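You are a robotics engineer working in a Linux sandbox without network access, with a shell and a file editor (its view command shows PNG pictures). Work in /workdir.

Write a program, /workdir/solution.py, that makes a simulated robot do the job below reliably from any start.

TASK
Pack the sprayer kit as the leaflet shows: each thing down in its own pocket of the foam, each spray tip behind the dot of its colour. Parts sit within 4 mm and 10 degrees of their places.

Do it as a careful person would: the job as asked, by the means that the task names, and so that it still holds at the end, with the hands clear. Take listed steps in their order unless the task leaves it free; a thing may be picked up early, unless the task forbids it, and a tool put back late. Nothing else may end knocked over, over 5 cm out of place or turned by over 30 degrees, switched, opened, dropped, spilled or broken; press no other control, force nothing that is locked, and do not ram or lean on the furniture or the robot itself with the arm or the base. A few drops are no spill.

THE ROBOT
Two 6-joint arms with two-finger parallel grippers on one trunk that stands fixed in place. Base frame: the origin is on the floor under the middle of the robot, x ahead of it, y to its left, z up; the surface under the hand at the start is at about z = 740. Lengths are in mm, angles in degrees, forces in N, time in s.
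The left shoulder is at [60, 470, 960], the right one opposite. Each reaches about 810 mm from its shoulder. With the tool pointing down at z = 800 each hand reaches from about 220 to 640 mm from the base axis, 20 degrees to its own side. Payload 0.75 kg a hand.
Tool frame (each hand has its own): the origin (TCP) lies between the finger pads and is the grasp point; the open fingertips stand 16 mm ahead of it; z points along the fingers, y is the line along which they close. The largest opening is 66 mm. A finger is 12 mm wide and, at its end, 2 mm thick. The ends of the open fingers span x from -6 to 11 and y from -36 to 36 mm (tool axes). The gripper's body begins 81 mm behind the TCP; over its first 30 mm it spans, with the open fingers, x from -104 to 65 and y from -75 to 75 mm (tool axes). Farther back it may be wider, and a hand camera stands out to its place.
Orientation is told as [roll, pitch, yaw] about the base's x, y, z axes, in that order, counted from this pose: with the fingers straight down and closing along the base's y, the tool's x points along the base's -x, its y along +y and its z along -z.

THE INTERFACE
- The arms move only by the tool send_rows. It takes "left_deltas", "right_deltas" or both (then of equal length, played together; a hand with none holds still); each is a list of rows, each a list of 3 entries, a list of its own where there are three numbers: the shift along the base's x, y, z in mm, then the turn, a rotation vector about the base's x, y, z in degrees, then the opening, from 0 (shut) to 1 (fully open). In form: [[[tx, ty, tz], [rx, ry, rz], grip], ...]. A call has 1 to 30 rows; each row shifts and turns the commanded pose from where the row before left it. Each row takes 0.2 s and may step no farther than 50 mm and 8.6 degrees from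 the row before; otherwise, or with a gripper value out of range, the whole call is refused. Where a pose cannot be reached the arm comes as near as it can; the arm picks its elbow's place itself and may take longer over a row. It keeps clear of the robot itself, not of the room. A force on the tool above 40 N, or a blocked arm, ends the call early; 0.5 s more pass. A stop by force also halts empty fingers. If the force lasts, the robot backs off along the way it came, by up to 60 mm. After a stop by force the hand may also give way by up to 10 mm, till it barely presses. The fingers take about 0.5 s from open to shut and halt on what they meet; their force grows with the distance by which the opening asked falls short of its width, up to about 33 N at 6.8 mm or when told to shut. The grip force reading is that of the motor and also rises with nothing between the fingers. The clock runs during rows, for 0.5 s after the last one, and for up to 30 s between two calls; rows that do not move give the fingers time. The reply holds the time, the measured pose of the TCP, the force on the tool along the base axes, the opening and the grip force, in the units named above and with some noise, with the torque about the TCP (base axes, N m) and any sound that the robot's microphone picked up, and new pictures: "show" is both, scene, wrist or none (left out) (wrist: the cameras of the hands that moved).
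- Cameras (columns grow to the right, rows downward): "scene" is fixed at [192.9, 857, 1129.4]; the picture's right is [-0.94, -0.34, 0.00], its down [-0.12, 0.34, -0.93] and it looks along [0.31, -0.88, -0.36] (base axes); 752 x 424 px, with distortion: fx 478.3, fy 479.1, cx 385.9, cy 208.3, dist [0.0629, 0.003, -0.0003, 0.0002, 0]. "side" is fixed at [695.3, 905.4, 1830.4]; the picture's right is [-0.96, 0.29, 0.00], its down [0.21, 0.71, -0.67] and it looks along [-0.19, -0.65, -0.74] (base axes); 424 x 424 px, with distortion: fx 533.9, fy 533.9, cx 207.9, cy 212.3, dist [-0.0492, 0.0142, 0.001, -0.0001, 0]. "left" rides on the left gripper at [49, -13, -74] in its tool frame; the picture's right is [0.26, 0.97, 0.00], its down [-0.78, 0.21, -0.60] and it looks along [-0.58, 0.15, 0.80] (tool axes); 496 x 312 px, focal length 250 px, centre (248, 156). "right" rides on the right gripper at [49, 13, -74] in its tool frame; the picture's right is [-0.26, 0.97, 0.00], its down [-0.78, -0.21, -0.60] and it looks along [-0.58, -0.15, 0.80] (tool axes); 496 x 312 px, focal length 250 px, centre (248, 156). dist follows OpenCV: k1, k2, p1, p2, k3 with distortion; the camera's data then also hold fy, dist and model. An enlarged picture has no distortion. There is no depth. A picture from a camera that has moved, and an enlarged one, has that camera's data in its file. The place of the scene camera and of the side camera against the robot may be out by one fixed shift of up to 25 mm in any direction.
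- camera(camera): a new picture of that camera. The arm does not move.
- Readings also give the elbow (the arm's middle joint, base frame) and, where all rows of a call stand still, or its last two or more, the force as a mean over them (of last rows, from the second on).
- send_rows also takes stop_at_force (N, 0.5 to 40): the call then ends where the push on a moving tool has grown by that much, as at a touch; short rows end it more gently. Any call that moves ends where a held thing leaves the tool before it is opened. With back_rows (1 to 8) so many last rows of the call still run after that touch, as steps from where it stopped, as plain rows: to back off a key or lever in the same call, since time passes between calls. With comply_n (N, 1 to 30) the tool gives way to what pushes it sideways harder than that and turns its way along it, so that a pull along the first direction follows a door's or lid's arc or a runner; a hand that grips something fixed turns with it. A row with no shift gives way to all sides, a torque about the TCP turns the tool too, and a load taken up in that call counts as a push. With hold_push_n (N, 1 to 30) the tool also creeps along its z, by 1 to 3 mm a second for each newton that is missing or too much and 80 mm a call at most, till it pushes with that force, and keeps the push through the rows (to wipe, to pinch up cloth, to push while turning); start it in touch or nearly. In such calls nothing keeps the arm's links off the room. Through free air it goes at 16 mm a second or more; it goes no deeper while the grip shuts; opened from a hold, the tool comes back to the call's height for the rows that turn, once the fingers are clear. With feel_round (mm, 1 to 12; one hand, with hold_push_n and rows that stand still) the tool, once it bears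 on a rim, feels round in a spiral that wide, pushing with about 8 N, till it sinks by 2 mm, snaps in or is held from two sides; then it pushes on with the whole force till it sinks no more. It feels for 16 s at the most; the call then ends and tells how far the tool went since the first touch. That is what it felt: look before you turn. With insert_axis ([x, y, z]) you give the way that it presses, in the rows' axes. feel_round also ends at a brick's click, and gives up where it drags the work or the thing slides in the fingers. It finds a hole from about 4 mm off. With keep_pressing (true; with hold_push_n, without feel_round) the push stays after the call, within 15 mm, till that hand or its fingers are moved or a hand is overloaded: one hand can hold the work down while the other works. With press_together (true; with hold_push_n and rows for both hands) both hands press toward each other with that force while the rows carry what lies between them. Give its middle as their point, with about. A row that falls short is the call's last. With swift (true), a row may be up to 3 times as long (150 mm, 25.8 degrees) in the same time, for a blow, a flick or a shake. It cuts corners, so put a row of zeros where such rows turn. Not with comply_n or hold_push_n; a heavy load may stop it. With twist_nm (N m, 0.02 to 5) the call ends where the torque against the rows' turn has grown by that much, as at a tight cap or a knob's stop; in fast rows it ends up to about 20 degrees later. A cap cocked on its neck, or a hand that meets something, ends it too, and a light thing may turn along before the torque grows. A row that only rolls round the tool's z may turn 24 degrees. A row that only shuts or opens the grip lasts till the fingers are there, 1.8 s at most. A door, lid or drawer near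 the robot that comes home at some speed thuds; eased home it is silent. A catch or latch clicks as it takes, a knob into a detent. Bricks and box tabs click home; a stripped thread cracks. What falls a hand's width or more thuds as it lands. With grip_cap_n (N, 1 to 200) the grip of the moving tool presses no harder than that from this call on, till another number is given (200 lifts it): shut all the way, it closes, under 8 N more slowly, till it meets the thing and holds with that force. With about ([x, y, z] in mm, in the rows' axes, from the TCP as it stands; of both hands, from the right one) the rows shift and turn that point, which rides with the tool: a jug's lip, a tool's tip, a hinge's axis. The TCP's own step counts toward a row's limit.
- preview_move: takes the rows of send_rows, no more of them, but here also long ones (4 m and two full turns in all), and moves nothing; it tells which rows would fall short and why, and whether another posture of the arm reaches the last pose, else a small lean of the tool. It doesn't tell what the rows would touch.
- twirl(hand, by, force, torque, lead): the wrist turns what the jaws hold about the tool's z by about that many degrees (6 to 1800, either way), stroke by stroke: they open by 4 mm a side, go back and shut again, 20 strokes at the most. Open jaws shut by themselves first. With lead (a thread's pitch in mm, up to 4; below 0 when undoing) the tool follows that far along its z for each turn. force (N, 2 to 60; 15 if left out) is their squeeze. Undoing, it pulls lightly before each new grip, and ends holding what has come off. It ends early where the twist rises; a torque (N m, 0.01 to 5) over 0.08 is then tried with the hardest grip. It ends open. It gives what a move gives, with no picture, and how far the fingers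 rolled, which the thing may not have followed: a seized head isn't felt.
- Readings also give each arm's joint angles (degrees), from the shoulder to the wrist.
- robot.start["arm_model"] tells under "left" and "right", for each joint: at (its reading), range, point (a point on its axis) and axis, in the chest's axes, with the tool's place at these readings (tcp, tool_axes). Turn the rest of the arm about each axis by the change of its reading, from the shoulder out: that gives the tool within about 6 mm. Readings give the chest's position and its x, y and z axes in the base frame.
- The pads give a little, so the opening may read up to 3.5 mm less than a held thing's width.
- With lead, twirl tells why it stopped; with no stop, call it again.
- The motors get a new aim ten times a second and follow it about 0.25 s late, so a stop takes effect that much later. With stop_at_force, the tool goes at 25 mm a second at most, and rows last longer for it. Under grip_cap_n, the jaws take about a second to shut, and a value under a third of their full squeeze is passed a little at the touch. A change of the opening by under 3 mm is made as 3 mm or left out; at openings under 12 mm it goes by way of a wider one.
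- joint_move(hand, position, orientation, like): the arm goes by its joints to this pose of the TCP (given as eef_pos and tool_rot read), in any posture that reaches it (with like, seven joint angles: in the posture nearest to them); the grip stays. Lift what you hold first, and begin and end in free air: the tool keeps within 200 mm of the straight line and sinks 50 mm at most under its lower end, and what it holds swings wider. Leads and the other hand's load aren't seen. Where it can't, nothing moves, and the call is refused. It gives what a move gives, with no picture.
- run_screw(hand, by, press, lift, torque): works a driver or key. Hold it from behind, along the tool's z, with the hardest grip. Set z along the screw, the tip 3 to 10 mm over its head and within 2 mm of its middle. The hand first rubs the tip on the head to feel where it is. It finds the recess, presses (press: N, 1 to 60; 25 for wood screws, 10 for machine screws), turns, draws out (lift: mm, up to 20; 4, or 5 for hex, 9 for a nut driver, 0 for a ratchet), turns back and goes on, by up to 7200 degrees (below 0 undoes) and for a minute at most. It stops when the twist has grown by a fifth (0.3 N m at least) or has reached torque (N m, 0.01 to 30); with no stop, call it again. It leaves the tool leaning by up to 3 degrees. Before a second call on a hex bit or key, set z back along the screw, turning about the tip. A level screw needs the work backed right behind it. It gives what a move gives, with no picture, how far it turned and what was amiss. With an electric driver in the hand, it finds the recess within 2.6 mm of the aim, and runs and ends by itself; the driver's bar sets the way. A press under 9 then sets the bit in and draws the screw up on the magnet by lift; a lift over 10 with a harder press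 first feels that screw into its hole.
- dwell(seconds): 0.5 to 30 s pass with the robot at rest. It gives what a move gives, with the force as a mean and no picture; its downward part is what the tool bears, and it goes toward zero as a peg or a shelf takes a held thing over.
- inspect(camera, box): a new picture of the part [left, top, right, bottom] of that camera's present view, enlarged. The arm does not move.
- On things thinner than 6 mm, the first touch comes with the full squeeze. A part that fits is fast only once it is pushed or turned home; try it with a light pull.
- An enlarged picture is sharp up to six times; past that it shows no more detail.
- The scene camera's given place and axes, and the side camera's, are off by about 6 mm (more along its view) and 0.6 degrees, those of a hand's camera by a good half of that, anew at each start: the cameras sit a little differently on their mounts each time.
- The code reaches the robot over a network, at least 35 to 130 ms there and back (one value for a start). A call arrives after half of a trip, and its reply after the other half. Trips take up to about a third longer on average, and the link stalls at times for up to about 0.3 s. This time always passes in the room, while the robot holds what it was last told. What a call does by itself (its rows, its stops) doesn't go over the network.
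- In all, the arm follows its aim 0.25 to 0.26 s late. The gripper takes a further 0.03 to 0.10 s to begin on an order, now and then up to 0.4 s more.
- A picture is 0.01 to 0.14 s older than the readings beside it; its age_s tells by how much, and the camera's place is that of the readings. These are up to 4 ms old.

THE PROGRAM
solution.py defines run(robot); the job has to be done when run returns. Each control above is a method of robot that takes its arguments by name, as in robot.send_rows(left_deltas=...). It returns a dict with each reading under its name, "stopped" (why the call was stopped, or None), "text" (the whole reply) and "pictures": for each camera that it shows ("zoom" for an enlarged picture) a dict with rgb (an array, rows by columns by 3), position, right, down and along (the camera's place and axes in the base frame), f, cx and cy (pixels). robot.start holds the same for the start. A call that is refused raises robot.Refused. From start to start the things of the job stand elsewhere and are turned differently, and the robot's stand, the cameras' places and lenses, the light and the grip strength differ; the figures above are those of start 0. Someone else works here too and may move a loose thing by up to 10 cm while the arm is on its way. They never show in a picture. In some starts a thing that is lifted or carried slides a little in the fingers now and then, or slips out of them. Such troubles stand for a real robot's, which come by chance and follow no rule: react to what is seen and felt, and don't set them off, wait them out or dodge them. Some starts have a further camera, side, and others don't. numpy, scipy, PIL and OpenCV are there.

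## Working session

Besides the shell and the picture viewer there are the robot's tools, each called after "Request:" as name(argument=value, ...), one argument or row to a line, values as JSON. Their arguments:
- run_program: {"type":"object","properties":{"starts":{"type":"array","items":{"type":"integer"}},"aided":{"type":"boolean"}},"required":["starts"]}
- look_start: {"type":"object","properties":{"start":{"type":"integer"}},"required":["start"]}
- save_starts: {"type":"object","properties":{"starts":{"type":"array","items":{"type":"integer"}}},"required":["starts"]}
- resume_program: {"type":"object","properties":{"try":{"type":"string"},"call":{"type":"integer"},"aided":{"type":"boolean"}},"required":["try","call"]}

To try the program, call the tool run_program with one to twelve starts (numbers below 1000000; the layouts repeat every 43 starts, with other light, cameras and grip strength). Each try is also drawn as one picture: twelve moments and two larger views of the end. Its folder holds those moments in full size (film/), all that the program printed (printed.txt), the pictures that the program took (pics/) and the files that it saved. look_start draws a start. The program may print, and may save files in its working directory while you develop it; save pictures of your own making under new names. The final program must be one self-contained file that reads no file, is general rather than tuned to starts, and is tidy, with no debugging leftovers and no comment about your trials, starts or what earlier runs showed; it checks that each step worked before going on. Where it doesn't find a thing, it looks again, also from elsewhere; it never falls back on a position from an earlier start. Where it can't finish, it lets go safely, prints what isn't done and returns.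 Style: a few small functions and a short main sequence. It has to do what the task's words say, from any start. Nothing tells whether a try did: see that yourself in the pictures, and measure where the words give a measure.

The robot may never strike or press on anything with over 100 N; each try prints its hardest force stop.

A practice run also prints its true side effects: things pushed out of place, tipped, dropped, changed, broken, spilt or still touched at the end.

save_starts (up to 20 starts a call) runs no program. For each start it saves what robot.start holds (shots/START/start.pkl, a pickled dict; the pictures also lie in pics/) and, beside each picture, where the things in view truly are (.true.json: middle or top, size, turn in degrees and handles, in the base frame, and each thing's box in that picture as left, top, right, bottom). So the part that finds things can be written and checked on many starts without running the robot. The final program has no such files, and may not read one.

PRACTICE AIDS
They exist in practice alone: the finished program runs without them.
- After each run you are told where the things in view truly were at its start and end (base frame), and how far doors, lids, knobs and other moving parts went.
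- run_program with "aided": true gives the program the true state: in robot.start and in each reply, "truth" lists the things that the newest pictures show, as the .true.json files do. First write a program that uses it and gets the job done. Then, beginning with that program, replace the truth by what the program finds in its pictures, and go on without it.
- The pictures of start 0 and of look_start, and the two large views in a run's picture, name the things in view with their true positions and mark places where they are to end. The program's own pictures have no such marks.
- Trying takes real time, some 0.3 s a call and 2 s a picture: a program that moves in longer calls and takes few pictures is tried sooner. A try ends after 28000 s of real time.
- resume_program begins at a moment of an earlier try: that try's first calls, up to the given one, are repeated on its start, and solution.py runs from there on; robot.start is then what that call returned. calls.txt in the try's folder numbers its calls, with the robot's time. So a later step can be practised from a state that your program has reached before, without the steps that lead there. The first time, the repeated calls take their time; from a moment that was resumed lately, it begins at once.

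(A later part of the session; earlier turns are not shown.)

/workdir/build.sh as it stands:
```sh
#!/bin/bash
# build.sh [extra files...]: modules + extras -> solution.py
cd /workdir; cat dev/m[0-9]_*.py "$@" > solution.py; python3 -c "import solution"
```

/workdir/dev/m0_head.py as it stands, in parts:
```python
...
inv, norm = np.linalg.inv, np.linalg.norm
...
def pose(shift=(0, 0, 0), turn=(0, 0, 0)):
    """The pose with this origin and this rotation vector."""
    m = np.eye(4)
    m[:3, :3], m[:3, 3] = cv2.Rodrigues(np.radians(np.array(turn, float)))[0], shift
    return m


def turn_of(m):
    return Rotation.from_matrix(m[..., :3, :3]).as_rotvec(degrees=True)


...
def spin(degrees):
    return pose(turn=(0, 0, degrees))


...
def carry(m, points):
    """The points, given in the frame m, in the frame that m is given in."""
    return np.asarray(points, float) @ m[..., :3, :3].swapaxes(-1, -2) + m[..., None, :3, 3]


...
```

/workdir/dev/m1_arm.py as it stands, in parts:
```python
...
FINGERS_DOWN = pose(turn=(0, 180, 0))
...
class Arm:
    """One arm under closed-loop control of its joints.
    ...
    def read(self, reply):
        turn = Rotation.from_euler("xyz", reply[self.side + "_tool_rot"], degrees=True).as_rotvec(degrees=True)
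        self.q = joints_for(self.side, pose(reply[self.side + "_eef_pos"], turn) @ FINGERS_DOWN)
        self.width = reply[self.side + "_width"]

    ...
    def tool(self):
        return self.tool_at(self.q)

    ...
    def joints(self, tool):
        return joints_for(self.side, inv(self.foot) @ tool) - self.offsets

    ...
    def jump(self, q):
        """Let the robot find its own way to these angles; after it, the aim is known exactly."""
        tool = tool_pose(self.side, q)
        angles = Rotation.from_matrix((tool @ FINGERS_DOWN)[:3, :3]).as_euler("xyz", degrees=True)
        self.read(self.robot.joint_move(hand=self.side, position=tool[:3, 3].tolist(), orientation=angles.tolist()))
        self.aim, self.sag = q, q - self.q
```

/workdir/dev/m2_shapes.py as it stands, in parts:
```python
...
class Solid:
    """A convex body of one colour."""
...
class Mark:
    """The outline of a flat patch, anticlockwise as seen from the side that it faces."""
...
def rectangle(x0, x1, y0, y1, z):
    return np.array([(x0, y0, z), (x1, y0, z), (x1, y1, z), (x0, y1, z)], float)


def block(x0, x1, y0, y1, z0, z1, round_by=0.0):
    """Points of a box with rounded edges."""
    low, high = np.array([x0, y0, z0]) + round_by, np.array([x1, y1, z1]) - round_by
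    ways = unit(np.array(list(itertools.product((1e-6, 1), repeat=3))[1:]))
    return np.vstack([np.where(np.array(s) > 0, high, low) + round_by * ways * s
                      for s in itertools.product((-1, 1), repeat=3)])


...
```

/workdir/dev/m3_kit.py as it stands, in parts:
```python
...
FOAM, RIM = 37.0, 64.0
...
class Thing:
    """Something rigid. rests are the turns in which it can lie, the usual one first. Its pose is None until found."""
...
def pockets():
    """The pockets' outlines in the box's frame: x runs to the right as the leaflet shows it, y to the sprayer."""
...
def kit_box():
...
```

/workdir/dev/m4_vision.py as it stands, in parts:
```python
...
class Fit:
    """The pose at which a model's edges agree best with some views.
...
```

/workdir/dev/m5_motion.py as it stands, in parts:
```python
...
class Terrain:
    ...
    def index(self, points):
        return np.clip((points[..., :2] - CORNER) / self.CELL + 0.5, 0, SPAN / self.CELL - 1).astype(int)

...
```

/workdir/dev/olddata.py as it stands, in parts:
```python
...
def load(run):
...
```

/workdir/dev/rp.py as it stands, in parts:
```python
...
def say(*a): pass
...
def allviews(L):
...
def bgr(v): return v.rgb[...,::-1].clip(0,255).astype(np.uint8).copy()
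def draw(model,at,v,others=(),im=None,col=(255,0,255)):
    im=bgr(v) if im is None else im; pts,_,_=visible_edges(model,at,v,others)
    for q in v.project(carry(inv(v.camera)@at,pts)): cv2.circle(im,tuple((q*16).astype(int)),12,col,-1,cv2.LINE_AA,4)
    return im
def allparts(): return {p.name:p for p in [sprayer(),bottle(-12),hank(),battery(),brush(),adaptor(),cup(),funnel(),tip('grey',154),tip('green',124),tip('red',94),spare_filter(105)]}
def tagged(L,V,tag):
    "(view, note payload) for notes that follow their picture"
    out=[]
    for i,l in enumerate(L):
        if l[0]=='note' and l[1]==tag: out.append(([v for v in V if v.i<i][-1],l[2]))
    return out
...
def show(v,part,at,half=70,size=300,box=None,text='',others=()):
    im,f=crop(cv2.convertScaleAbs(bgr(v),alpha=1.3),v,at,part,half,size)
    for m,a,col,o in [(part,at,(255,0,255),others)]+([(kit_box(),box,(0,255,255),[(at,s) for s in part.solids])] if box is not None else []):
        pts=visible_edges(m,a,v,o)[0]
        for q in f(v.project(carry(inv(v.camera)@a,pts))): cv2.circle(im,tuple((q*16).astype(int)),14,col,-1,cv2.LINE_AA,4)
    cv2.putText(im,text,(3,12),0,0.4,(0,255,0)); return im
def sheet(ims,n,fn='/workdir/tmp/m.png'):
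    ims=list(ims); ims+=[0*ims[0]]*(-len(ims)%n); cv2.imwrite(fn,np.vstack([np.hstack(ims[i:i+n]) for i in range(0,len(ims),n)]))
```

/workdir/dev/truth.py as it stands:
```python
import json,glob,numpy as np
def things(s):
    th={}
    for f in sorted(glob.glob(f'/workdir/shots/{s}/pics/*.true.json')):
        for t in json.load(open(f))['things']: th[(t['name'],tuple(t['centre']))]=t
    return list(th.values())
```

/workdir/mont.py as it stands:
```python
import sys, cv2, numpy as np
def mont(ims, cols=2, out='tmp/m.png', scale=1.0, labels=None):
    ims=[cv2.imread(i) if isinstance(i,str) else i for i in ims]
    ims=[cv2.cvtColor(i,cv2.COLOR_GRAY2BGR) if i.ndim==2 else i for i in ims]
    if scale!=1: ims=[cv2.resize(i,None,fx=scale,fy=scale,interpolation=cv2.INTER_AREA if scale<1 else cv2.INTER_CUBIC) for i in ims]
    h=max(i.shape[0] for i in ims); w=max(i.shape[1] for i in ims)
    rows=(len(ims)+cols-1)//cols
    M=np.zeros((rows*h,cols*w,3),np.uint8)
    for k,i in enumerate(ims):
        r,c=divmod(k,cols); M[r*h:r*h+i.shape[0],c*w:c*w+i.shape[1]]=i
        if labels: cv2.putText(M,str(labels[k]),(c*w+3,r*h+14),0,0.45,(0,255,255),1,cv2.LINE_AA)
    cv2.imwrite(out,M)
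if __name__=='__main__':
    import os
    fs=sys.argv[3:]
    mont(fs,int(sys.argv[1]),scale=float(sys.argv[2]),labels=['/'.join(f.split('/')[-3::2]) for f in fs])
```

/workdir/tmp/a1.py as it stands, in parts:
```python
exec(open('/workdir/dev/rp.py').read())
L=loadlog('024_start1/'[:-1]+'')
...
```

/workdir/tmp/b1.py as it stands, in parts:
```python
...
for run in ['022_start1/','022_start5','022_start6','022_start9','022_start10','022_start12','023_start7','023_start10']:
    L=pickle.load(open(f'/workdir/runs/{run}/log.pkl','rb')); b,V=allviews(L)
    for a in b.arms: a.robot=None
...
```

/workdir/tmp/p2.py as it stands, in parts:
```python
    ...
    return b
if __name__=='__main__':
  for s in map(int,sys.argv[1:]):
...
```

```bash
cd /workdir && cut -c1-170 runs/024_start15/say.txt | grep -v '^     ' | grep -v 'held q 0.9.*q 0.9\|held q 1.00\|box  q 0.9\|box  q 1.0\|close q 0.9\|close q 1.0' | tail -n +17
```

```text
sprayer left cost 2 total 342 lean 3 ('stop', array([601.9, 465.6, 737.2]), 3)
drag [-34.6  20.    0. ] left cost 2 [ 61.6 132.5  65.3]
sprayer left cost 2 total 48 lean 3 ('stop', array([587.9, 474.4, 737.2]), 3)
  close q 0.82 n 239 [ 0.   0.5  0.4 -0.3 -0.7 -0.5  0.9]
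  close q 0.86 n 189 [-0.   0.1  0.4  0.1  0.1  0.1  1.1]
  grip 14.5/14.3 q 0.98 n 63 [ 1.3  0.  -0.  -0.3  0.1  0.5  1.5] [-0.1 -0.4  0.7]
  held q 0.89 n 57 | q 0.91 n 61 [ 1.9 -0.2 -0.2 -0.1 -0.4  0.5  1.3]
sprayer left cost 14 total 14 lean 37 
  close q 0.86 n 249 [ 1.7  0.8  1.1 -0.2  0.3 -0.5  0.5]
  close q 0.89 n 188 [-0.1 -0.1 -0.2  0.5  0.5  0.   0.5]
  grip 14.5/14.3 q 0.91 n 82 [ 0.5  0.1  0.  -0.1 -0.1 -0.1  0.8] [-1.9 -0.7  1.9]
  held q 0.90 n 81 | q 0.88 n 81 [ 0.6 -0.2 -0.4 -0.  -0.4  0.2  0.5]
  held q 0.87 n 78 | q 0.84 n 76 [ 0.  -0.2 -0.  -0.2 -0.4 -0.   0.9]
  held q 0.89 n 81 | q 0.92 n 83 [ 0.6 -0.4 -0.3 -0.1 -0.4  0.3  0.7]
  tries 1 spare 2.5
  check sprayer q 0.93 n 724 [ 0.7  0.4  0.8  0.1  0.1 -0.1  0.1]
bottle left cost 0 total 44 lean 10 ('stop', array([372. , 473.9, 740. ]), 0)
  grip 43.0/44.2 q 1.00 n 87 [ 1.2  0.9  0.  -0.1 -0.1  0.   0.9] [0.5 1.  0.9]
bottle left cost 4 total 4 lean 35 
  grip 43.0/44.2 q 1.00 n 100 [ 1.6 -1.2 -0.   0.1 -0.1 -0.4  0.5] [ 0.7  0.7 -0.1]
  held q 0.99 n 99 | q 1.00 n 98 [-0.3  0.2 -0.2  1.1  0.9  0.3  0.3]
  tries 1 spare 0.0
  box  q 0.86 n 288 [ 0.3  0.8 -0.7 -0.2 -0.  -0.2 -0. ]
  check bottle q 1.00 n 319 [ 1.  -0.9  0.4 -0.2 -0.1 -0.3  0. ]
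bottle left cost 3 total 3 lean 25 
  grip 43.0/44.2 q 0.99 n 88 [-1.   0.5  0.1 -0.1  0.  -0.3  0.6] [-0.8  1.2  0.3]
  tries 1 spare 0.4
  check bottle q 0.97 n 285 [ 1.3 -1.2 -0.4  0.1 -0.  -0.1  0.2]
cable hank left cost 1025 total inf lean 45 
drag [-40.   0.   0.] left cost 0 [ -0.  132.5  64.5]
cable hank left cost 8 total 8 lean 30 
  grip 23.0/24.0 q 0.85 n 99 [ 0.9 -0.5 -0.   0.  -0.  -0.1  0.3] [ 1.  -0.5  0.2]
  held q 0.87 n 100 | q 0.85 n 99 [ 0.8  0.  -0.2  0.1 -1.8  0.2 -0.2]
  held q 0.77 n 89 | q 0.79 n 92 [ 0.6  0.1 -0.3  0.4 -1.3  0.3 -0.2]
  held q 0.67 n 77 | q 0.70 n 81 [-0.5  0.3  0.5  0.9  0.4  0.8  0.7]
  tries 1 spare 2.7
  check cable hank q 0.88 n 377 [-1.6 -0.1 -0.6 -0.2  2.5  0.   0.5]
battery right cost 4 total 97 lean 35 ('stop', array([498. ,  48. , 799.7]), 0)
  grip 16.5/18.0 q 1.00 n 71 [-0.1 -0.2 -0.   0.  -0.   0.1  0.2] [-0.3 -0.1  0.8]
battery left cost 54 total 54 lean 30 
  grip 16.5/18.0 q 0.93 n 63 [ 1.  -0.4 -0.  -0.   0.   0.   0. ] [ 0.2 -0.8  0.1]
  tries 1 spare 7.8
  box  q 0.56 n 47 [-1.   1.3 -4.8 -0.2 -0.1 -0.9 -1.8]
  check battery q 0.93 n 160 [ 1.2 -0.2  0.5  1.6  2.5  0.3 -0.2]
brush left cost 2 total 56 lean 20 ('stop', array([486. ,  54. , 799.7]), 0)
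  grip 11.0/12.2 q 1.00 n 60 [-0.8  0.6  0.  -0.  -0.  -0.   0.7] [0.9 1.3 0.2]
brush right cost 15 total 15 lean 45 
  grip 11.0/12.2 q 0.75 n 66 [ 0.3  0.7  0.   0.  -0.  -0.  -0.4] [-0.  -0.7  1.1]
  tries 1 spare 5.4
  box  q 0.89 n 148 [-0.1 -4.4 -1.  -0.1 -0.   0.9  0.3]
  check brush q 0.95 n 248 [ 0.7 -1.3  0.2 -0.1 -0.5  0.1  0.1]
adaptor right cost 4 total 47 lean 35 ('stop', array([492. ,  42. , 799.7]), 0)
  grip 25.0/25.8 q 1.00 n 74 [ 0.6 -0.4 -0.   0.   0.1  0.3  0. ] [-0.7  0.4 -0.4]
adaptor left cost 4 total 4 lean 25 
  close q 0.70 n 75 [-2.6 -4.5 -0.7 -0.5  0.5 -5.6  0. ]
  close q 0.73 n 78 [-0.4  0.  -0.9 -0.6  0.6  0.2  0.1]
  grip 39.0/40.0 q 0.96 n 73 [-0.8 -0.1 -0.   0.  -0.  -0.4 -0.1] [0.4 0.6 0.3]
  held q 0.99 n 75 | q 1.00 n 77 [-1.   0.4  1.9  1.5 -0.1  0.9  0.4]
  tries 1 spare 0.0
  box  q 0.73 n 184 [-4.1  0.6 -1.9  0.2 -0.4 -0.1 -0.3]
  check adaptor q 0.75 n 216 [ 1.   0.  -0.5  2.5 -0.5 -0.2 -0. ]
cup right cost 5 total 86 lean 40 ('stop', array([528.3,  29.8, 818.3]), 90)
  grip 36.2/37.0 q 0.98 n 107 [ 0.7  0.6 -0.   0.3  0.   2.6 -0.2] [-0.3 -0.6 -0.1]
  box  q 0.89 n 205 [-0.7  0.   0.6 -0.  -0.1  0.1 -0. ]
cup left cost 10 total 10 lean 50 
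  close q 0.83 n 170 [ 0.9  6.5 -0.6  0.8 -0.2  0.6 -0.3]
  close q 0.83 n 169 [ 0.2 -0.6 -0.1 -0.1  0.3 -0.  -0.3]
  grip 35.5/37.0 q 0.79 n 107 [ 0.  -1.7  0.1  0.  -0.  -0.2  0.4] [-0.5  0.3 -1. ]
  held q 0.64 n 87 | q 0.65 n 86 [ 0.7 -0.3 -1.1  0.4  0.5  0.   0. ]
  held q 0.69 n 94 | q 0.73 n 100 [ 0.1  0.2 -0.7 -0.1 -0.5 -0.2  0.1]
  held q 0.65 n 88 | q 0.72 n 99 [ 0.2  0.2 -0.9 -0.  -0.4 -0.2  0.1]
  box  q 0.89 n 159 [ 0.4 -0.3 -0.2  0.   0.1 -0.1  0.2]
  held q 0.47 n 65 | q 0.77 n 117 [ 0.7  0.2 -1.8 -1.7 -1.7 -1.   0.1]
  tries 2 spare 0.0
  check cup q 0.64 n 274 [-0.7 -0.5 -0.6  0.6  0.6 -0.  -0. ]
funnel right cost 22 total 22 lean 55 
  close q 0.87 n 116 [-1.2  0.8  0.   0.5 -0.4  3.3 -0.3]
  close q 0.87 n 114 [-0.1 -0.4  0.2 -0.  -0.1  0.6 -0.3]
  grip 9.8/11.0 q 0.85 n 29 [ 1.3 -0.7 -0.  -0.   0.  -0.2 -0.2] [-0.3  1.2 -0.5]
  held q 0.38 n 13 | q 0.95 n 42 [-1.3 -0.1  0.4 -0.2  4.4 -0.6 -0.1]
  tries 2 spare 5.1
  box  q 0.80 n 284 [ 0.4 -3.   0.   0.3 -0.1 -0.1 -0.4]
  check funnel q 0.81 n 81 [-1.3 -1.4  0.1 -1.7  2.9 -0.1 -0.3]
grey tip right cost 2 total 44 lean 25 ('stop', array([450.,  42., 777.]), 0)
  grip 16.5/17.9 q 0.97 n 104 [ 1.8  1.4  0.  -0.1  0.   0.1  0.1] [-0.2 -1.5  0.1]
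grey tip left cost 3 total 3 lean 20 
  grip 16.5/17.9 q 0.92 n 60 [1.  1.4 0.  0.  0.1 0.1 0.4] [ 1.2 -1.6 -1.1]
  tries 1 spare 0.0
  box  q 0.65 n 148 [-3.1  0.8  0.2 -0.  -0.3  0.1 -0.6]
  box  q 0.87 n 110 [ 2.  -0.5  0.4 -0.  -0.1 -0.2  0.1]
  check grey tip q 0.86 n 257 [-0.7 -1.   0.  -4.7  0.6  0.2  0.4]
green tip right cost 2 total 44 lean 20 ('stop', array([450.,  24., 777.]), 0)
  grip 16.5/17.9 q 0.88 n 92 [-0.3 -0.1  0.   0.1  0.1  0.3 -0.1] [-0.3  0.8  0.3]
  held q 0.86 n 90 | q 0.91 n 94 [ 0.4  0.  -0.7 -0.7 -0.9  0.  -0.3]
green tip left cost 3 total 3 lean 25 
  close q 0.88 n 106 [ 0.9 -0.5 -0.1 -0.2 -2.2 -0.6 -0.6]
  grip 16.8/17.9 q 0.95 n 71 [ 0.3 -0.5  0.  -0.2  0.  -3.8  0.3] [-1.5  0.5  1.7]
  held q 0.86 n 70 | q 1.00 n 81 [ 0.9 -0.2 -2.  -2.5  2.7 -1.1 -0.2]
  box  q 0.89 n 170 [-0.6 -0.3 -0.5  0.1  0.  -0.1  0.1]
  held q 0.99 n 78 | q 1.00 n 77 [ 1.6 -0.1 -2.4 -0.6  0.7 -0.2 -0.2]
  held q 0.99 n 78 | q 1.00 n 77 [ 1.8  0.  -2.6  0.2 -0.7  0.2 -0.2]
  held q 0.70 n 55 | q 1.00 n 77 [ 1.8  0.3 -2.   1.  -3.3  0.8 -0.1]
  tries 5 spare 2.4
  box  q 0.82 n 227 [-0.3  0.3  0.1 -0.3 -0.3  0.1 -0.3]
  check green tip q 0.88 n 268 [ 0.6 -0.8  1.   0.3 -0.1 -0.1  0.1]
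red tip right cost 2 total 44 lean 25 ('stop', array([446.,  32., 777.]), 0)
  grip 0.0/17.9 q 0.02 n 1 [-2.1  1.4  0.   0.   0.   0.  -0.1] [ 0.2 -0.7  0.5]
TROUBLE the red tip is not properly between the fingers
  find red tip 0.70 (array([ 700.4, -302.3,  755.4]), 0) [0.7, 0.69, 0.69, 0.69, 0.69, 0.69]
red tip right cost 5 total 47 lean 35 ('stop', array([446.,  42., 777.]), 0)
  grip 16.5/17.9 q 0.98 n 89 [ 0.6  0.7  0.   0.1  0.1 -0.  -0. ] [ 0.4 -1.5 -0. ]
  held q 0.98 n 89 | q 1.00 n 91 [ 0.2  0.1 -0.3  1.1 -0.5  0.8 -0.1]
red tip left cost 3 total 3 lean 25 
  grip 16.5/17.9 q 0.99 n 76 [ 0.6  0.8  0.  -0.   0.   0.1  0.1] [ 0.  -1.3 -0.6]
  box  q 0.83 n 162 [ 0.2 -0.8 -0.1  0.1  0.1 -0.   0.1]
  tries 1 spare 0.0
  box  q 0.89 n 174 [-0.1 -0.3 -0.2 -0.   0.  -0.2  0.1]
  box  q 0.74 n 163 [-0.2 -0.2  0.1 -0.1  0.   0.  -0. ]
  check red tip q 0.98 n 297 [ 0.1 -1.1  1.2 -0.4 -0.  -0.3  0.1]
filter right cost 2 total 44 lean 25 ('stop', array([448.,  30., 777.]), 0)
  grip 16.5/18.0 q 0.98 n 93 [ 0.2 -1.7  0.   0.1  0.2  0.4  0.2] [ 0.8 -1.6  1. ]
  box  q 0.86 n 185 [ 0.1  0.4  0.  -0.   0.   0.2  0.1]
filter left cost 3 total 3 lean 25 
  grip 16.5/18.0 q 0.79 n 27 [-0.2 -0.6  0.  -0.2 -0.1  1.7  1.3] [-0.4  1.3  0.3]
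  held q 0.74 n 26 | q 1.00 n 36 [ 0.7  0.1 -1.6  0.7  2.7  0.5 -0. ]
  box  q 0.72 n 138 [ 0.3 -0.3 -0.3  0.  -0.   0.   0.1]
  tries 1 spare 1.8
  check filter q 0.97 n 253 [-0.1  0.1  0.2  0.6 -1.  -0.2  0.5]
filter right cost 5 total 48 lean 40 ('stop', array([506. ,  44. , 799.7]), 0)
  grip 16.5/18.0 q 1.00 n 42 [ 1.9  0.9  0.   0.1 -0.   1.   1.3] [-0.3 -1.7 -0.2]
  held q 0.89 n 50 | q 0.96 n 51 [ 1.3  0.2 -1.5 -0.2 -1.3  0.3  0.2]
filter left cost 3 total 3 lean 25 
  close q 0.88 n 83 [ 1.2 -0.7  0.1  0.1  0.  -0.5  0.2]
  close q 0.81 n 69 [ 0.   0.2  0.1 -0.   0.1 -0.   0.2]
  grip 16.5/18.0 q 1.00 n 35 [ 0.4 -0.  -0.  -0.2 -0.1 -0.4  0.2] [-1.8  0.1  1.3]
  tries 1 spare 1.9
  box  q 0.86 n 96 [-0.1 -0.   0.  -0.   0.   0.   0.2]
  box  q 0.77 n 289 [-2.8  0.6  0.8 -0.1 -0.   0.1 -0.5]
  check filter q 0.77 n 209 [-1.3 -1.2  0.5 -2.2  1.3  0.3  0.4]
  box  q 0.85 n 358 [ 1.9  0.8 -0.1 -0.1 -0.1 -0.2 -0.1]
  box  q 0.79 n 271 [-0.4 -0.5 -0.1 -0.  -0.1  0.1 -0. ]
  box  q 0.61 n 190 [ 0.2 -0.2 -1.8 -0.  -0.1 -0.1 -0.6]
  check sprayer q 0.78 n 507 [-0.   0.6  1.5 -0.3 -0.6  0.1 -0.1]
  box  q 0.76 n 129 [-0.1  0.1 -0.5  0.1  0.1  0.1  0.2]
  box  q 0.89 n 195 [ 0.1 -0.2  0.3  0.1 -0.   0.1  0.1]
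  check bottle q 1.00 n 277 [-0.7  0.9 -1.  -0.6  0.  -0.2  0.2]
  box  q 0.78 n 138 [ 0.4 -0.1 -0.1 -0.  -0.1  0.   0.3]
  box  q 0.84 n 188 [-0.4 -0.  -0.1  0.   0.2 -0.2  0.1]
  box  q 0.77 n 137 [-0.  -0.5 -0.   0.1  0.  -0.   0.2]
  check bottle q 1.00 n 295 [-0.7  0.4  0.1  0.5 -0.1  0.1  0.1]
  box  q 0.88 n 176 [ 0.2 -0.1  0.   0.1 -0.   0.1  0.1]
  check cable hank q 0.87 n 375 [ 0.1  0.2 -0.   0.  -0.2 -0.2  0.4]
  box  q 0.88 n 155 [ 0.8  0.3 -1.   0.  -0.   0.2 -0.5]
  box  q 0.73 n 113 [-1.5  2.5 -0.8  0.1  0.3  0.1 -1.7]
  check battery q 0.90 n 182 [ -0.4   0.6  -0.4  -0.9 -14.7  -0.1   0.2]
  box  q 0.85 n 188 [-0.6 -0.  -0.5  0.   0.1  0.2 -0.6]
  box  q 0.88 n 186 [ 0.5 -0.1 -0.9  0.1  0.1 -0.1 -0.3]
  check brush q 0.96 n 304 [-0.3  0.7  0.9  0.2 -0.3  0.1 -0. ]
  box  q 0.73 n 147 [-3.5  0.2  0.4  0.1  0.  -0.1 -0. ]
  check adaptor q 0.67 n 191 [-2.3  1.9 -0.9  2.6 -0.   0.7  0.3]
  box  q 0.79 n 181 [ 0.  -0.3 -0.1  0.1 -0.1  0.   0.1]
  check cup q 0.63 n 271 [-0.   0.5  0.   0.5 -0.1  0.3 -0.2]
  box  q 0.85 n 155 [ 0.1 -0.3 -0.2  0.  -0.   0.   0.1]
  check funnel q 0.89 n 84 [ 0.6  0.7  0.5  1.8 -1.7  0.3 -0.1]
  box  q 0.78 n 122 [-3.5  0.9  0.1  0.2 -0.  -0.   0.4]
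  box  q 0.85 n 169 [ 3.5 -1.4  0.1  0.   0.  -0.   0. ]
  check grey tip q 0.75 n 215 [ 0.1  0.4  0.9  5.4 -0.5  0.1  0.1]
  check green tip q 0.87 n 263 [-0.2  0.1 -0.  -0.2  0.1 -0.4  0. ]
  box  q 0.75 n 88 [ 0.3 -0.  -0.2 -0.3  0.1 -0.2 -0.1]
  check red tip q 0.98 n 300 [-0.6  0.8  0.1  0.   0.3  0.1  0.2]
  box  q 0.83 n 252 [-0.3  0.1 -0.4  0.   0.1 -0.1  0.1]
  box  q 0.81 n 115 [ 0.2 -0.2 -0.3  0.  -0.1 -0.1  0.1]
  check filter q 0.98 n 260 [-0.   0.3  0.2  0.4 -0.4 -0.1  0.6]
  box  q 0.80 n 86 [-0.  -0.4 -0.1 -0.   0.  -0.1  0.2]
  box  q 0.73 n 237 [-3.2  0.6  0.4 -0.1  0.   0.2 -0.4]
  check filter q 0.75 n 212 [ 0.   0.3 -0.   1.1  0.1 -0.   0.3]
drag [ 74.6 -20.   -0. ] left cost 0 [ 30.8 132.5  65. ]
```

```bash
cd /workdir && cat > tmp/a2.py <<'E'
exec(open('/workdir/dev/rp.py').read())
L=pickle.load(open('/workdir/runs/024_start4/log.pkl','rb'))
b,V=allviews(L); P=allparts(); ims=[]
for tag in ('close','grip'):
  for v,n in tagged(L,V,tag):
    if n[0]=='cup': ims.append(show(v,P['cup'],n[2],50,text=tag))
for v,n in tagged(L,V,'check'):
    if n[0]=='cup':
        i=V.index(v)
        for w,o in zip(V[i-2:i+1],n[3]):
            w.offset=o; ims.append(show(w,P['cup'],n[2],50,text='check'))
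sheet(ims,4)
from truth import things
for s in range(20): print(s,[(t['name'][-6:],t['tilt']) for t in things(s) if t['tilt']>10])
E
python3 tmp/a2.py
```

```text
0 []
1 []
2 []
3 [('filter', 90)]
4 []
5 []
6 [('filter', 90)]
7 []
8 [('filter', 90)]
9 []
10 []
11 []
12 []
13 []
14 []
15 [('filter', 90)]
16 []
17 []
18 []
19 []
```

View /workdir/tmp/m.png

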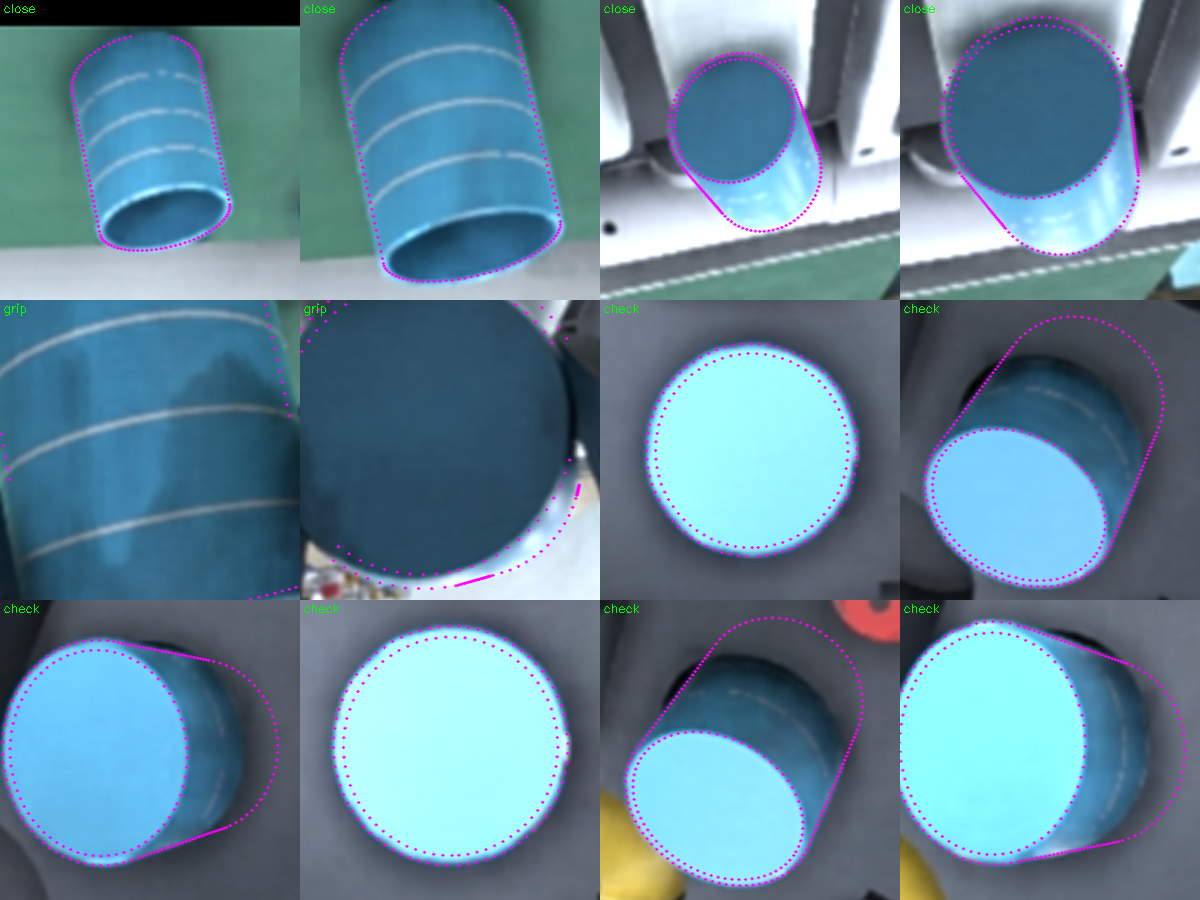

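```bash
cd /workdir && cat > tmp/a3.py <<'E'
exec(open('/workdir/dev/rp.py').read())
import re
ims=[]
for run in ('024_start4','024_start15'):
    L=pickle.load(open(f'/workdir/runs/{run}/log.pkl','rb'))
    b,V=allviews(L)
    qs=[l for l in open(f'/workdir/runs/{run}/say.txt') if l.startswith('  box')]
    N=[(i,l[2][0]) for i,l in enumerate(L) if l[0]=='note' and l[1]=='box']
    # map notes to views
    out=[];used=set()
    k=0
    while k<len(N):
        j=k
        while j+1<len(N) and N[j+1][0]==N[j][0]+1: j+=1
        vs=[v for v in V if v.i<N[k][0]][-(j-k+1):]
        out+=list(zip(vs,[n[1] for n in N[k:j+1]])); k=j+1
    for (v,at),q in zip(out,qs):
        x=[float(t) for t in re.findall(r'-?\d+\.?\d*',q)]
        if x[0]<0.74 and (abs(x[2])>2.5 or abs(x[3])>2.5 or abs(x[4])>2.4):
            im=draw(kit_box(),at,v,im=cv2.convertScaleAbs(bgr(v),alpha=1.2)); cv2.putText(im,q[2:60],(3,12),0,0.4,(0,255,0)); ims.append(im)
print(len(ims)); sheet(ims[:12],3)
E
python3 tmp/a3.py
```

```text
8
```

View /workdir/tmp/m.png

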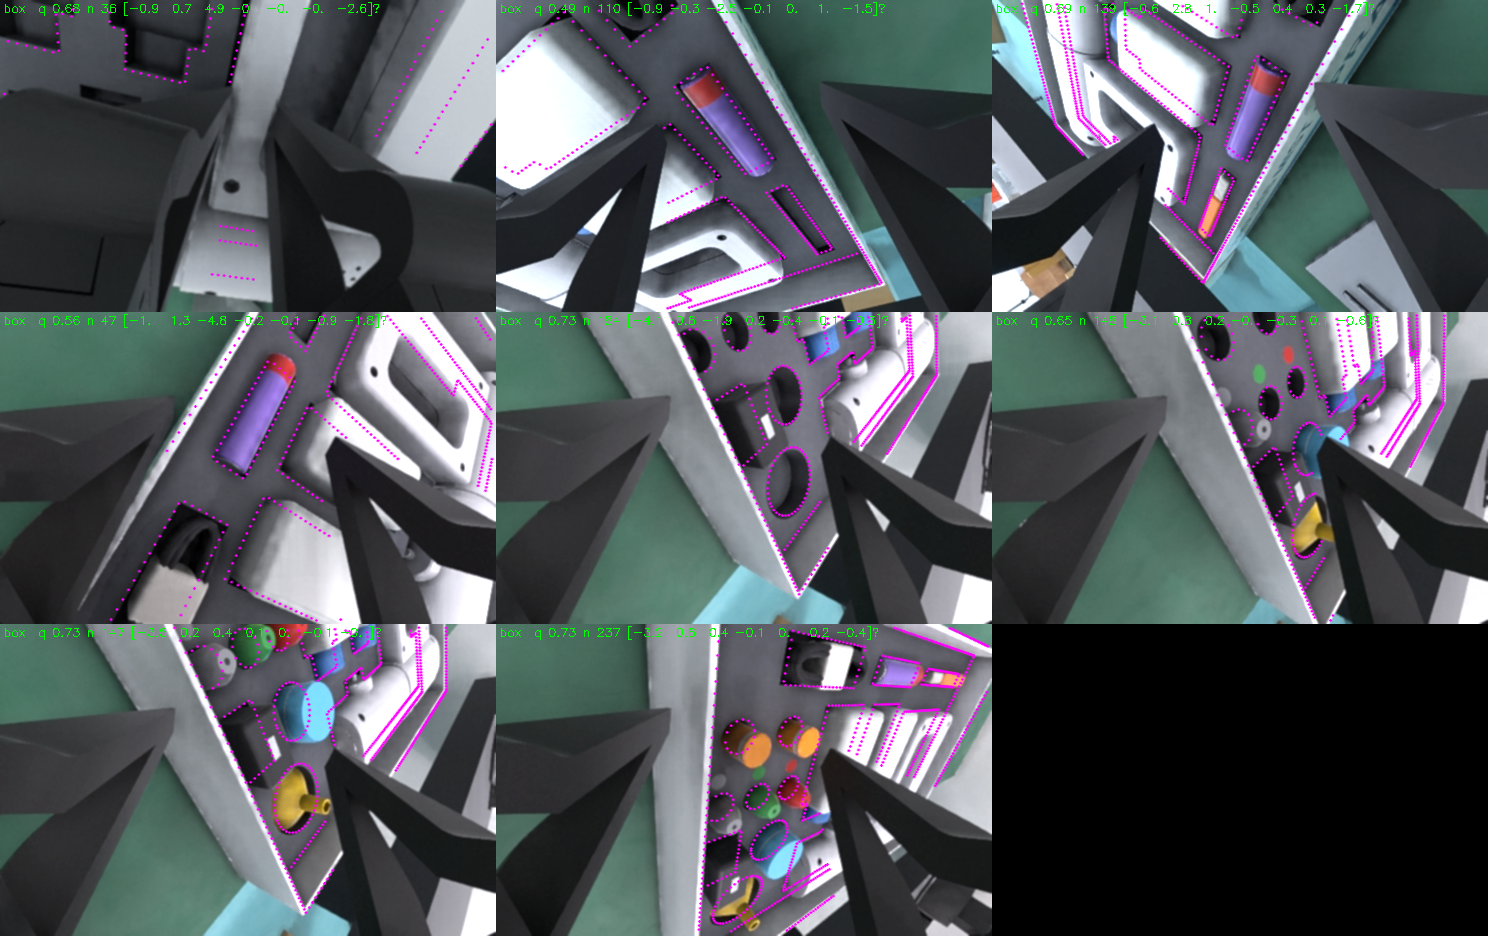

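```bash
cd /workdir && cat > tmp/b3.py <<'E'
exec(open('/workdir/dev/rp.py').read())
def cases(runs):
    out=[]
    for run in runs:
        L=pickle.load(open(f'/workdir/runs/{run}/log.pkl','rb'))
        b,V=allviews(L); P=allparts()
        names=['sprayer','bottle','bottle','cable hank','battery','brush','adaptor','cup','funnel','grey tip','green tip','red tip','filter','filter']
        for v,n in tagged(L,V,'check'):
            i=V.index(v); box=n[5]
            others=[(at,s) for nm,at in zip(names,n[4]) if at is not None for s in P[nm].solids]
            for w in V[i-2:i+1]: out.append((w,box,others,n[0],run))
    return out
def variants():
    yield 'old',kit_box()
    walls = [block(-179, -176, -134, 134, 0, RIM), block(176, 179, -134, 134, 0, RIM),
             block(-179, 179, -134, -131, 0, RIM), block(-179, 179, 131, 134, 0, RIM)]
    marks = [Mark("dark", outline) for outline in pockets() + [rectangle(-176, 176, -130.9, 130.9, FOAM)]]
    foam=[Solid("foam", block(-176, 176, -131, 131, 0, FOAM))]
    yield 'sil',Thing('box',foam+[Solid('light',w) for w in walls],(),marks,spacing=4)
    yield 'both',Thing('box',foam+[Solid(None,w) for w in walls],(),marks+[Mark("light", rectangle(-179, 179, -134, 134, RIM)),Mark("dark", rectangle(-176, 176, -131, 131, RIM))],spacing=4)
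    yield 'norim',Thing('box',foam+[Solid(None,w) for w in walls],(),marks,spacing=4)
if __name__=='__main__':
  C=cases(['024_start4','024_start15'])
  print(len(C))
  for name,m in variants():
    rng=np.random.default_rng(0); Q=[];S=[];B=[];CH=[]
    for w,box,others,nm,run in C:
        frame=pose(w.tool[:3,3],turn_of(box)); res=[]
        for k in range(3):
            g=pose(np.r_[rng.normal(0,2,2),0]*(k>0))@box
            f=Fit(m,g,[w],(3,3,2,0.2,0.2,0.7),(6,4,2,1),others,frame); res.append(carry(f.pose@inv(box),[w.tool[:3,3]])[0]-w.tool[:3,3]); Q.append(f.quality); B.append(f.change[6])
        res=np.array(res); S.append(np.ptp(res,axis=0).max()); CH.append(norm(res[0]))
    print(name,'q',np.percentile(Q,[1,5,20,50]),'spread',np.percentile(S,[50,90,95,99]),(np.array(S)>1.5).sum(),'change',np.percentile(CH,[50,90,95,99]),(np.array(CH)>2.5).sum(),'bias',np.percentile(B,[1,50,99]),flush=True)
E
time python3 tmp/b3.py
```

```text
189
old q [0.61 0.72 0.85 0.92] spread [0.03 0.72 2.21 4.02] 16 change [0.67 2.82 3.63 4.35] 23 bias [-1.59  0.08  0.5 ]
sil q [0.71 0.78 0.86 0.92] spread [0.02 0.13 0.52 2.67] 4 change [0.66 1.65 2.47 3.44] 9 bias [-1.24  0.08  0.46]
both q [0.68 0.76 0.86 0.93] spread [0.03 0.26 0.8  4.74] 9 change [0.7  1.66 2.4  3.08] 9 bias [-0.94  0.05  0.49]
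norim q [0.67 0.76 0.84 0.92] spread [0.03 0.2  1.02 3.37] 7 change [0.61 1.74 2.56 3.34] 10 bias [-1.12  0.08  0.54]
real	1m33.468s
user	1m31.252s
sys	0m1.841s
```

```bash
cd /workdir && cat > tmp/b4.py <<'E'
exec(open('/workdir/tmp/b3.py').read().split("if __name__")[0])
C=cases(['024_start4','024_start15']); m=dict(variants())['sil']
R=[]
for w,box,others,nm,run in C:
    frame=pose(w.tool[:3,3],turn_of(box))
    f=Fit(m,box,[w],(3,3,2,0.2,0.2,0.7),(6,4,2,1),others,frame); R.append((f,w,others,nm))
R.sort(key=lambda r:r[0].quality-0.05*norm(r[0].change[:3])-0.1*abs(r[0].change[6]))
ims=[]
for f,w,o,nm in R[:9]:
    im=draw(m,f.pose,w,o,im=cv2.convertScaleAbs(bgr(w),alpha=1.2)); cv2.putText(im,'%s %.2f %d %s'%(nm,f.quality,f.count,f.change.round(1)),(3,12),0,0.4,(0,255,0)); ims.append(im)
sheet(ims,3)
E
time python3 tmp/b4.py
```

```text
real	0m15.995s
user	0m14.782s
sys	0m1.575s
```

View /workdir/tmp/m.png

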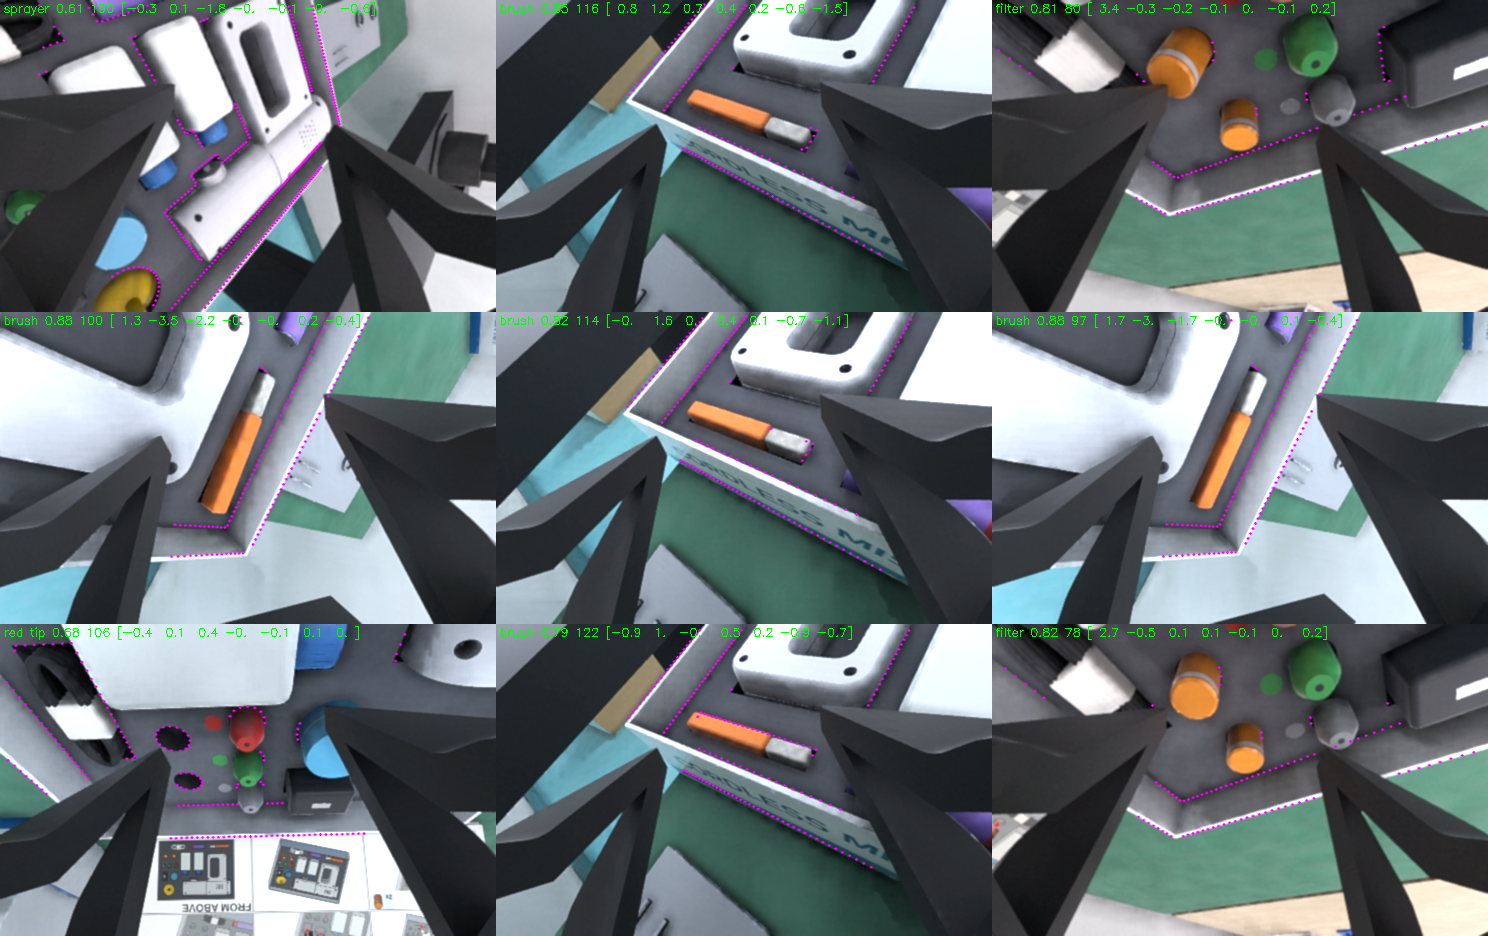

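```bash
cd /workdir && python3 - <<'E'
s=open('tmp/b3.py').read()
s=s.replace("    yield 'old',kit_box()\n","")
s=s.replace("    yield 'both',","    yield 'sil+in',Thing('box',foam+[Solid('light',w) for w in walls],(),marks+[Mark('dark', rectangle(-176, 176, -131, 131, RIM))],spacing=4)\n    yield 'sil+both',Thing('box',foam+[Solid('light',w) for w in walls],(),marks+[Mark('light', rectangle(-179, 179, -134, 134, RIM)),Mark('dark', rectangle(-176, 176, -131, 131, RIM))],spacing=4)\n    return\n    yield 'both',")
s=s.replace("f=Fit(m,g,[w],(3,3,2,0.2,0.2,0.7),(6,4,2,1),others,frame)","f=Fit(m,g,[w],(3,3,float(sys.argv[1]),0.2,0.2,0.7),(6,4,2,1),others,frame)")
open('tmp/b3.py','w').write(s)
E
(python3 tmp/b3.py 2 > tmp/o1.txt & python3 tmp/b3.py 0.8 > tmp/o2.txt; wait); cat tmp/o1.txt tmp/o2.txt
```

```text
189
sil q [0.71 0.78 0.86 0.92] spread [0.02 0.13 0.52 2.67] 4 change [0.66 1.65 2.47 3.44] 9 bias [-1.24  0.08  0.46]
sil+in q [0.7  0.77 0.86 0.93] spread [0.03 0.16 0.28 4.74] 4 change [0.7  1.62 2.44 3.07] 8 bias [-0.95  0.05  0.45]
sil+both q [0.63 0.77 0.87 0.94] spread [0.03 0.2  0.36 3.14] 6 change [0.71 1.57 2.44 3.33] 9 bias [-1.01  0.06  0.44]
189
sil q [0.69 0.78 0.86 0.92] spread [0.02 0.14 0.41 2.4 ] 4 change [0.63 1.55 2.46 3.39] 9 bias [-1.19  0.08  0.35]
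sil+in q [0.7  0.77 0.86 0.93] spread [0.03 0.14 0.3  4.79] 4 change [0.67 1.42 2.3  3.07] 7 bias [-0.95  0.04  0.3 ]
sil+both q [0.63 0.77 0.86 0.94] spread [0.03 0.15 0.35 3.11] 7 change [0.66 1.42 2.28 3.07] 7 bias [-1.04  0.06  0.31]
```

```bash
cd /workdir && cat > dev/x4.py <<'E'

def run(robot):
    import pickle
    arm = Arm(robot, "right"); out = []
    home = pose((420, -470, 950)) @ FINGERS_DOWN
    arm.jump(arm.joints(home))
    for az in (0, 40, -30):
      for yaw in range(-160, 161, 40):
        for z, lean in ((755, 0), (840, 0), (1000, 0), (755, 30), (755, -30)):
            if az and (z == 1000): continue
            rot = spin(az + yaw) @ pose(turn=(0, 180 + lean, 0))
            radial = carry(spin(az), [(1, 0, 0)])[0]
            p0 = np.array([60, -470, z]) + 380 * radial
            rows = [[[0, 0, 0], [0, 0, az + yaw], 1], [(p0 - home[:3, 3]).tolist(), turn_of(rot @ inv(spin(az + yaw) @ FINGERS_DOWN)).tolist(), 1]]
            rows += [[(-10 * radial).tolist(), [0, 0, 0], 1]] * 28
            t = robot.preview_move(right_deltas=rows)["text"]
            out.append((az, yaw, z, lean, rot, p0, radial, t))
    pickle.dump(out, open("probe.pkl", "wb"))
    print(out[0][-1][:600])
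E
./build.sh dev/x4.py
```

```text
(no output)
```

Request:
run_program(
  starts=[1],
  aided=true,
)

```text
start 1: the program ran to its end; ended at 8 s after 118 calls; force stops 0; side effects: none; picture: runs/025_start1/film.png
truly, at the start (base frame, mm): kit box middle [423.0, 24.0, 772.0], turned -90.0 degrees; cordless sprayer middle [453.0, 343.0, 764.0], turned -91.0 degrees; refill bottle middle [416.0, 294.0, 762.0], turned -77.0 degrees; refill bottle middle [293.0, 261.0, 762.0], turned -90.0 degrees; cleaning brush middle [404.0, 517.0, 748.0], turned 60.0 degrees; spare battery middle [242.0, -516.0, 749.0], turned -5.0 degrees; banded cable hank middle [296.0, 361.0, 749.0], turned -115.0 degrees; small funnel middle [515.0, -236.0, 762.0], turned 162.0 degrees; dosing cup middle [543.0, -333.0, 761.0], turned -27.0 degrees; charging adaptor middle [477.0, -466.0, 761.0], turned 52.0 degrees; spray tip middle [416.0, -277.0, 755.0], turned -83.0 degrees; spray tip middle [442.0, -227.0, 755.0], turned 86.0 degrees; spray tip middle [399.0, -231.0, 755.0], turned -63.0 degrees; spare filter middle [251.0, -335.0, 764.0], turned -69.0 degrees; spare filter middle [443.0, -340.0, 756.0], turned -77.0 degrees; kitting board middle [265.0, -297.0, 746.0], turned -96.0 degrees
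truly, at the end (base frame, mm): kit box middle [423.0, 24.0, 772.0], turned -90.0 degrees; cordless sprayer middle [453.0, 343.0, 764.0], turned -91.0 degrees; refill bottle middle [416.0, 294.0, 762.0], turned -77.0 degrees; refill bottle middle [293.0, 261.0, 762.0], turned -90.0 degrees; cleaning brush middle [404.0, 517.0, 748.0], turned 60.0 degrees; spare battery middle [242.0, -516.0, 749.0], turned -5.0 degrees; banded cable hank middle [296.0, 361.0, 749.0], turned -115.0 degrees; small funnel middle [515.0, -236.0, 762.0], turned 162.0 degrees; dosing cup middle [543.0, -333.0, 761.0], turned -27.0 degrees; charging adaptor middle [477.0, -466.0, 761.0], turned 52.0 degrees; spray tip middle [416.0, -277.0, 755.0], turned -83.0 degrees; spray tip middle [442.0, -227.0, 755.0], turned 86.0 degrees; spray tip middle [399.0, -231.0, 755.0], turned -63.0 degrees; spare filter middle [251.0, -335.0, 764.0], turned -69.0 degrees; spare filter middle [443.0, -340.0, 756.0], turned -77.0 degrees; kitting board middle [265.0, -297.0, 746.0], turned -96.0 degrees
right hand would fall short: row 18, 19, 20, 21, 22, 23, 24, 25, 26, 27, 28, 29, 30 (row 18: the arm would meet the robot's body; short by 4.0 mm and 0.0 degrees; no clear posture reaches the last pose from here)
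```

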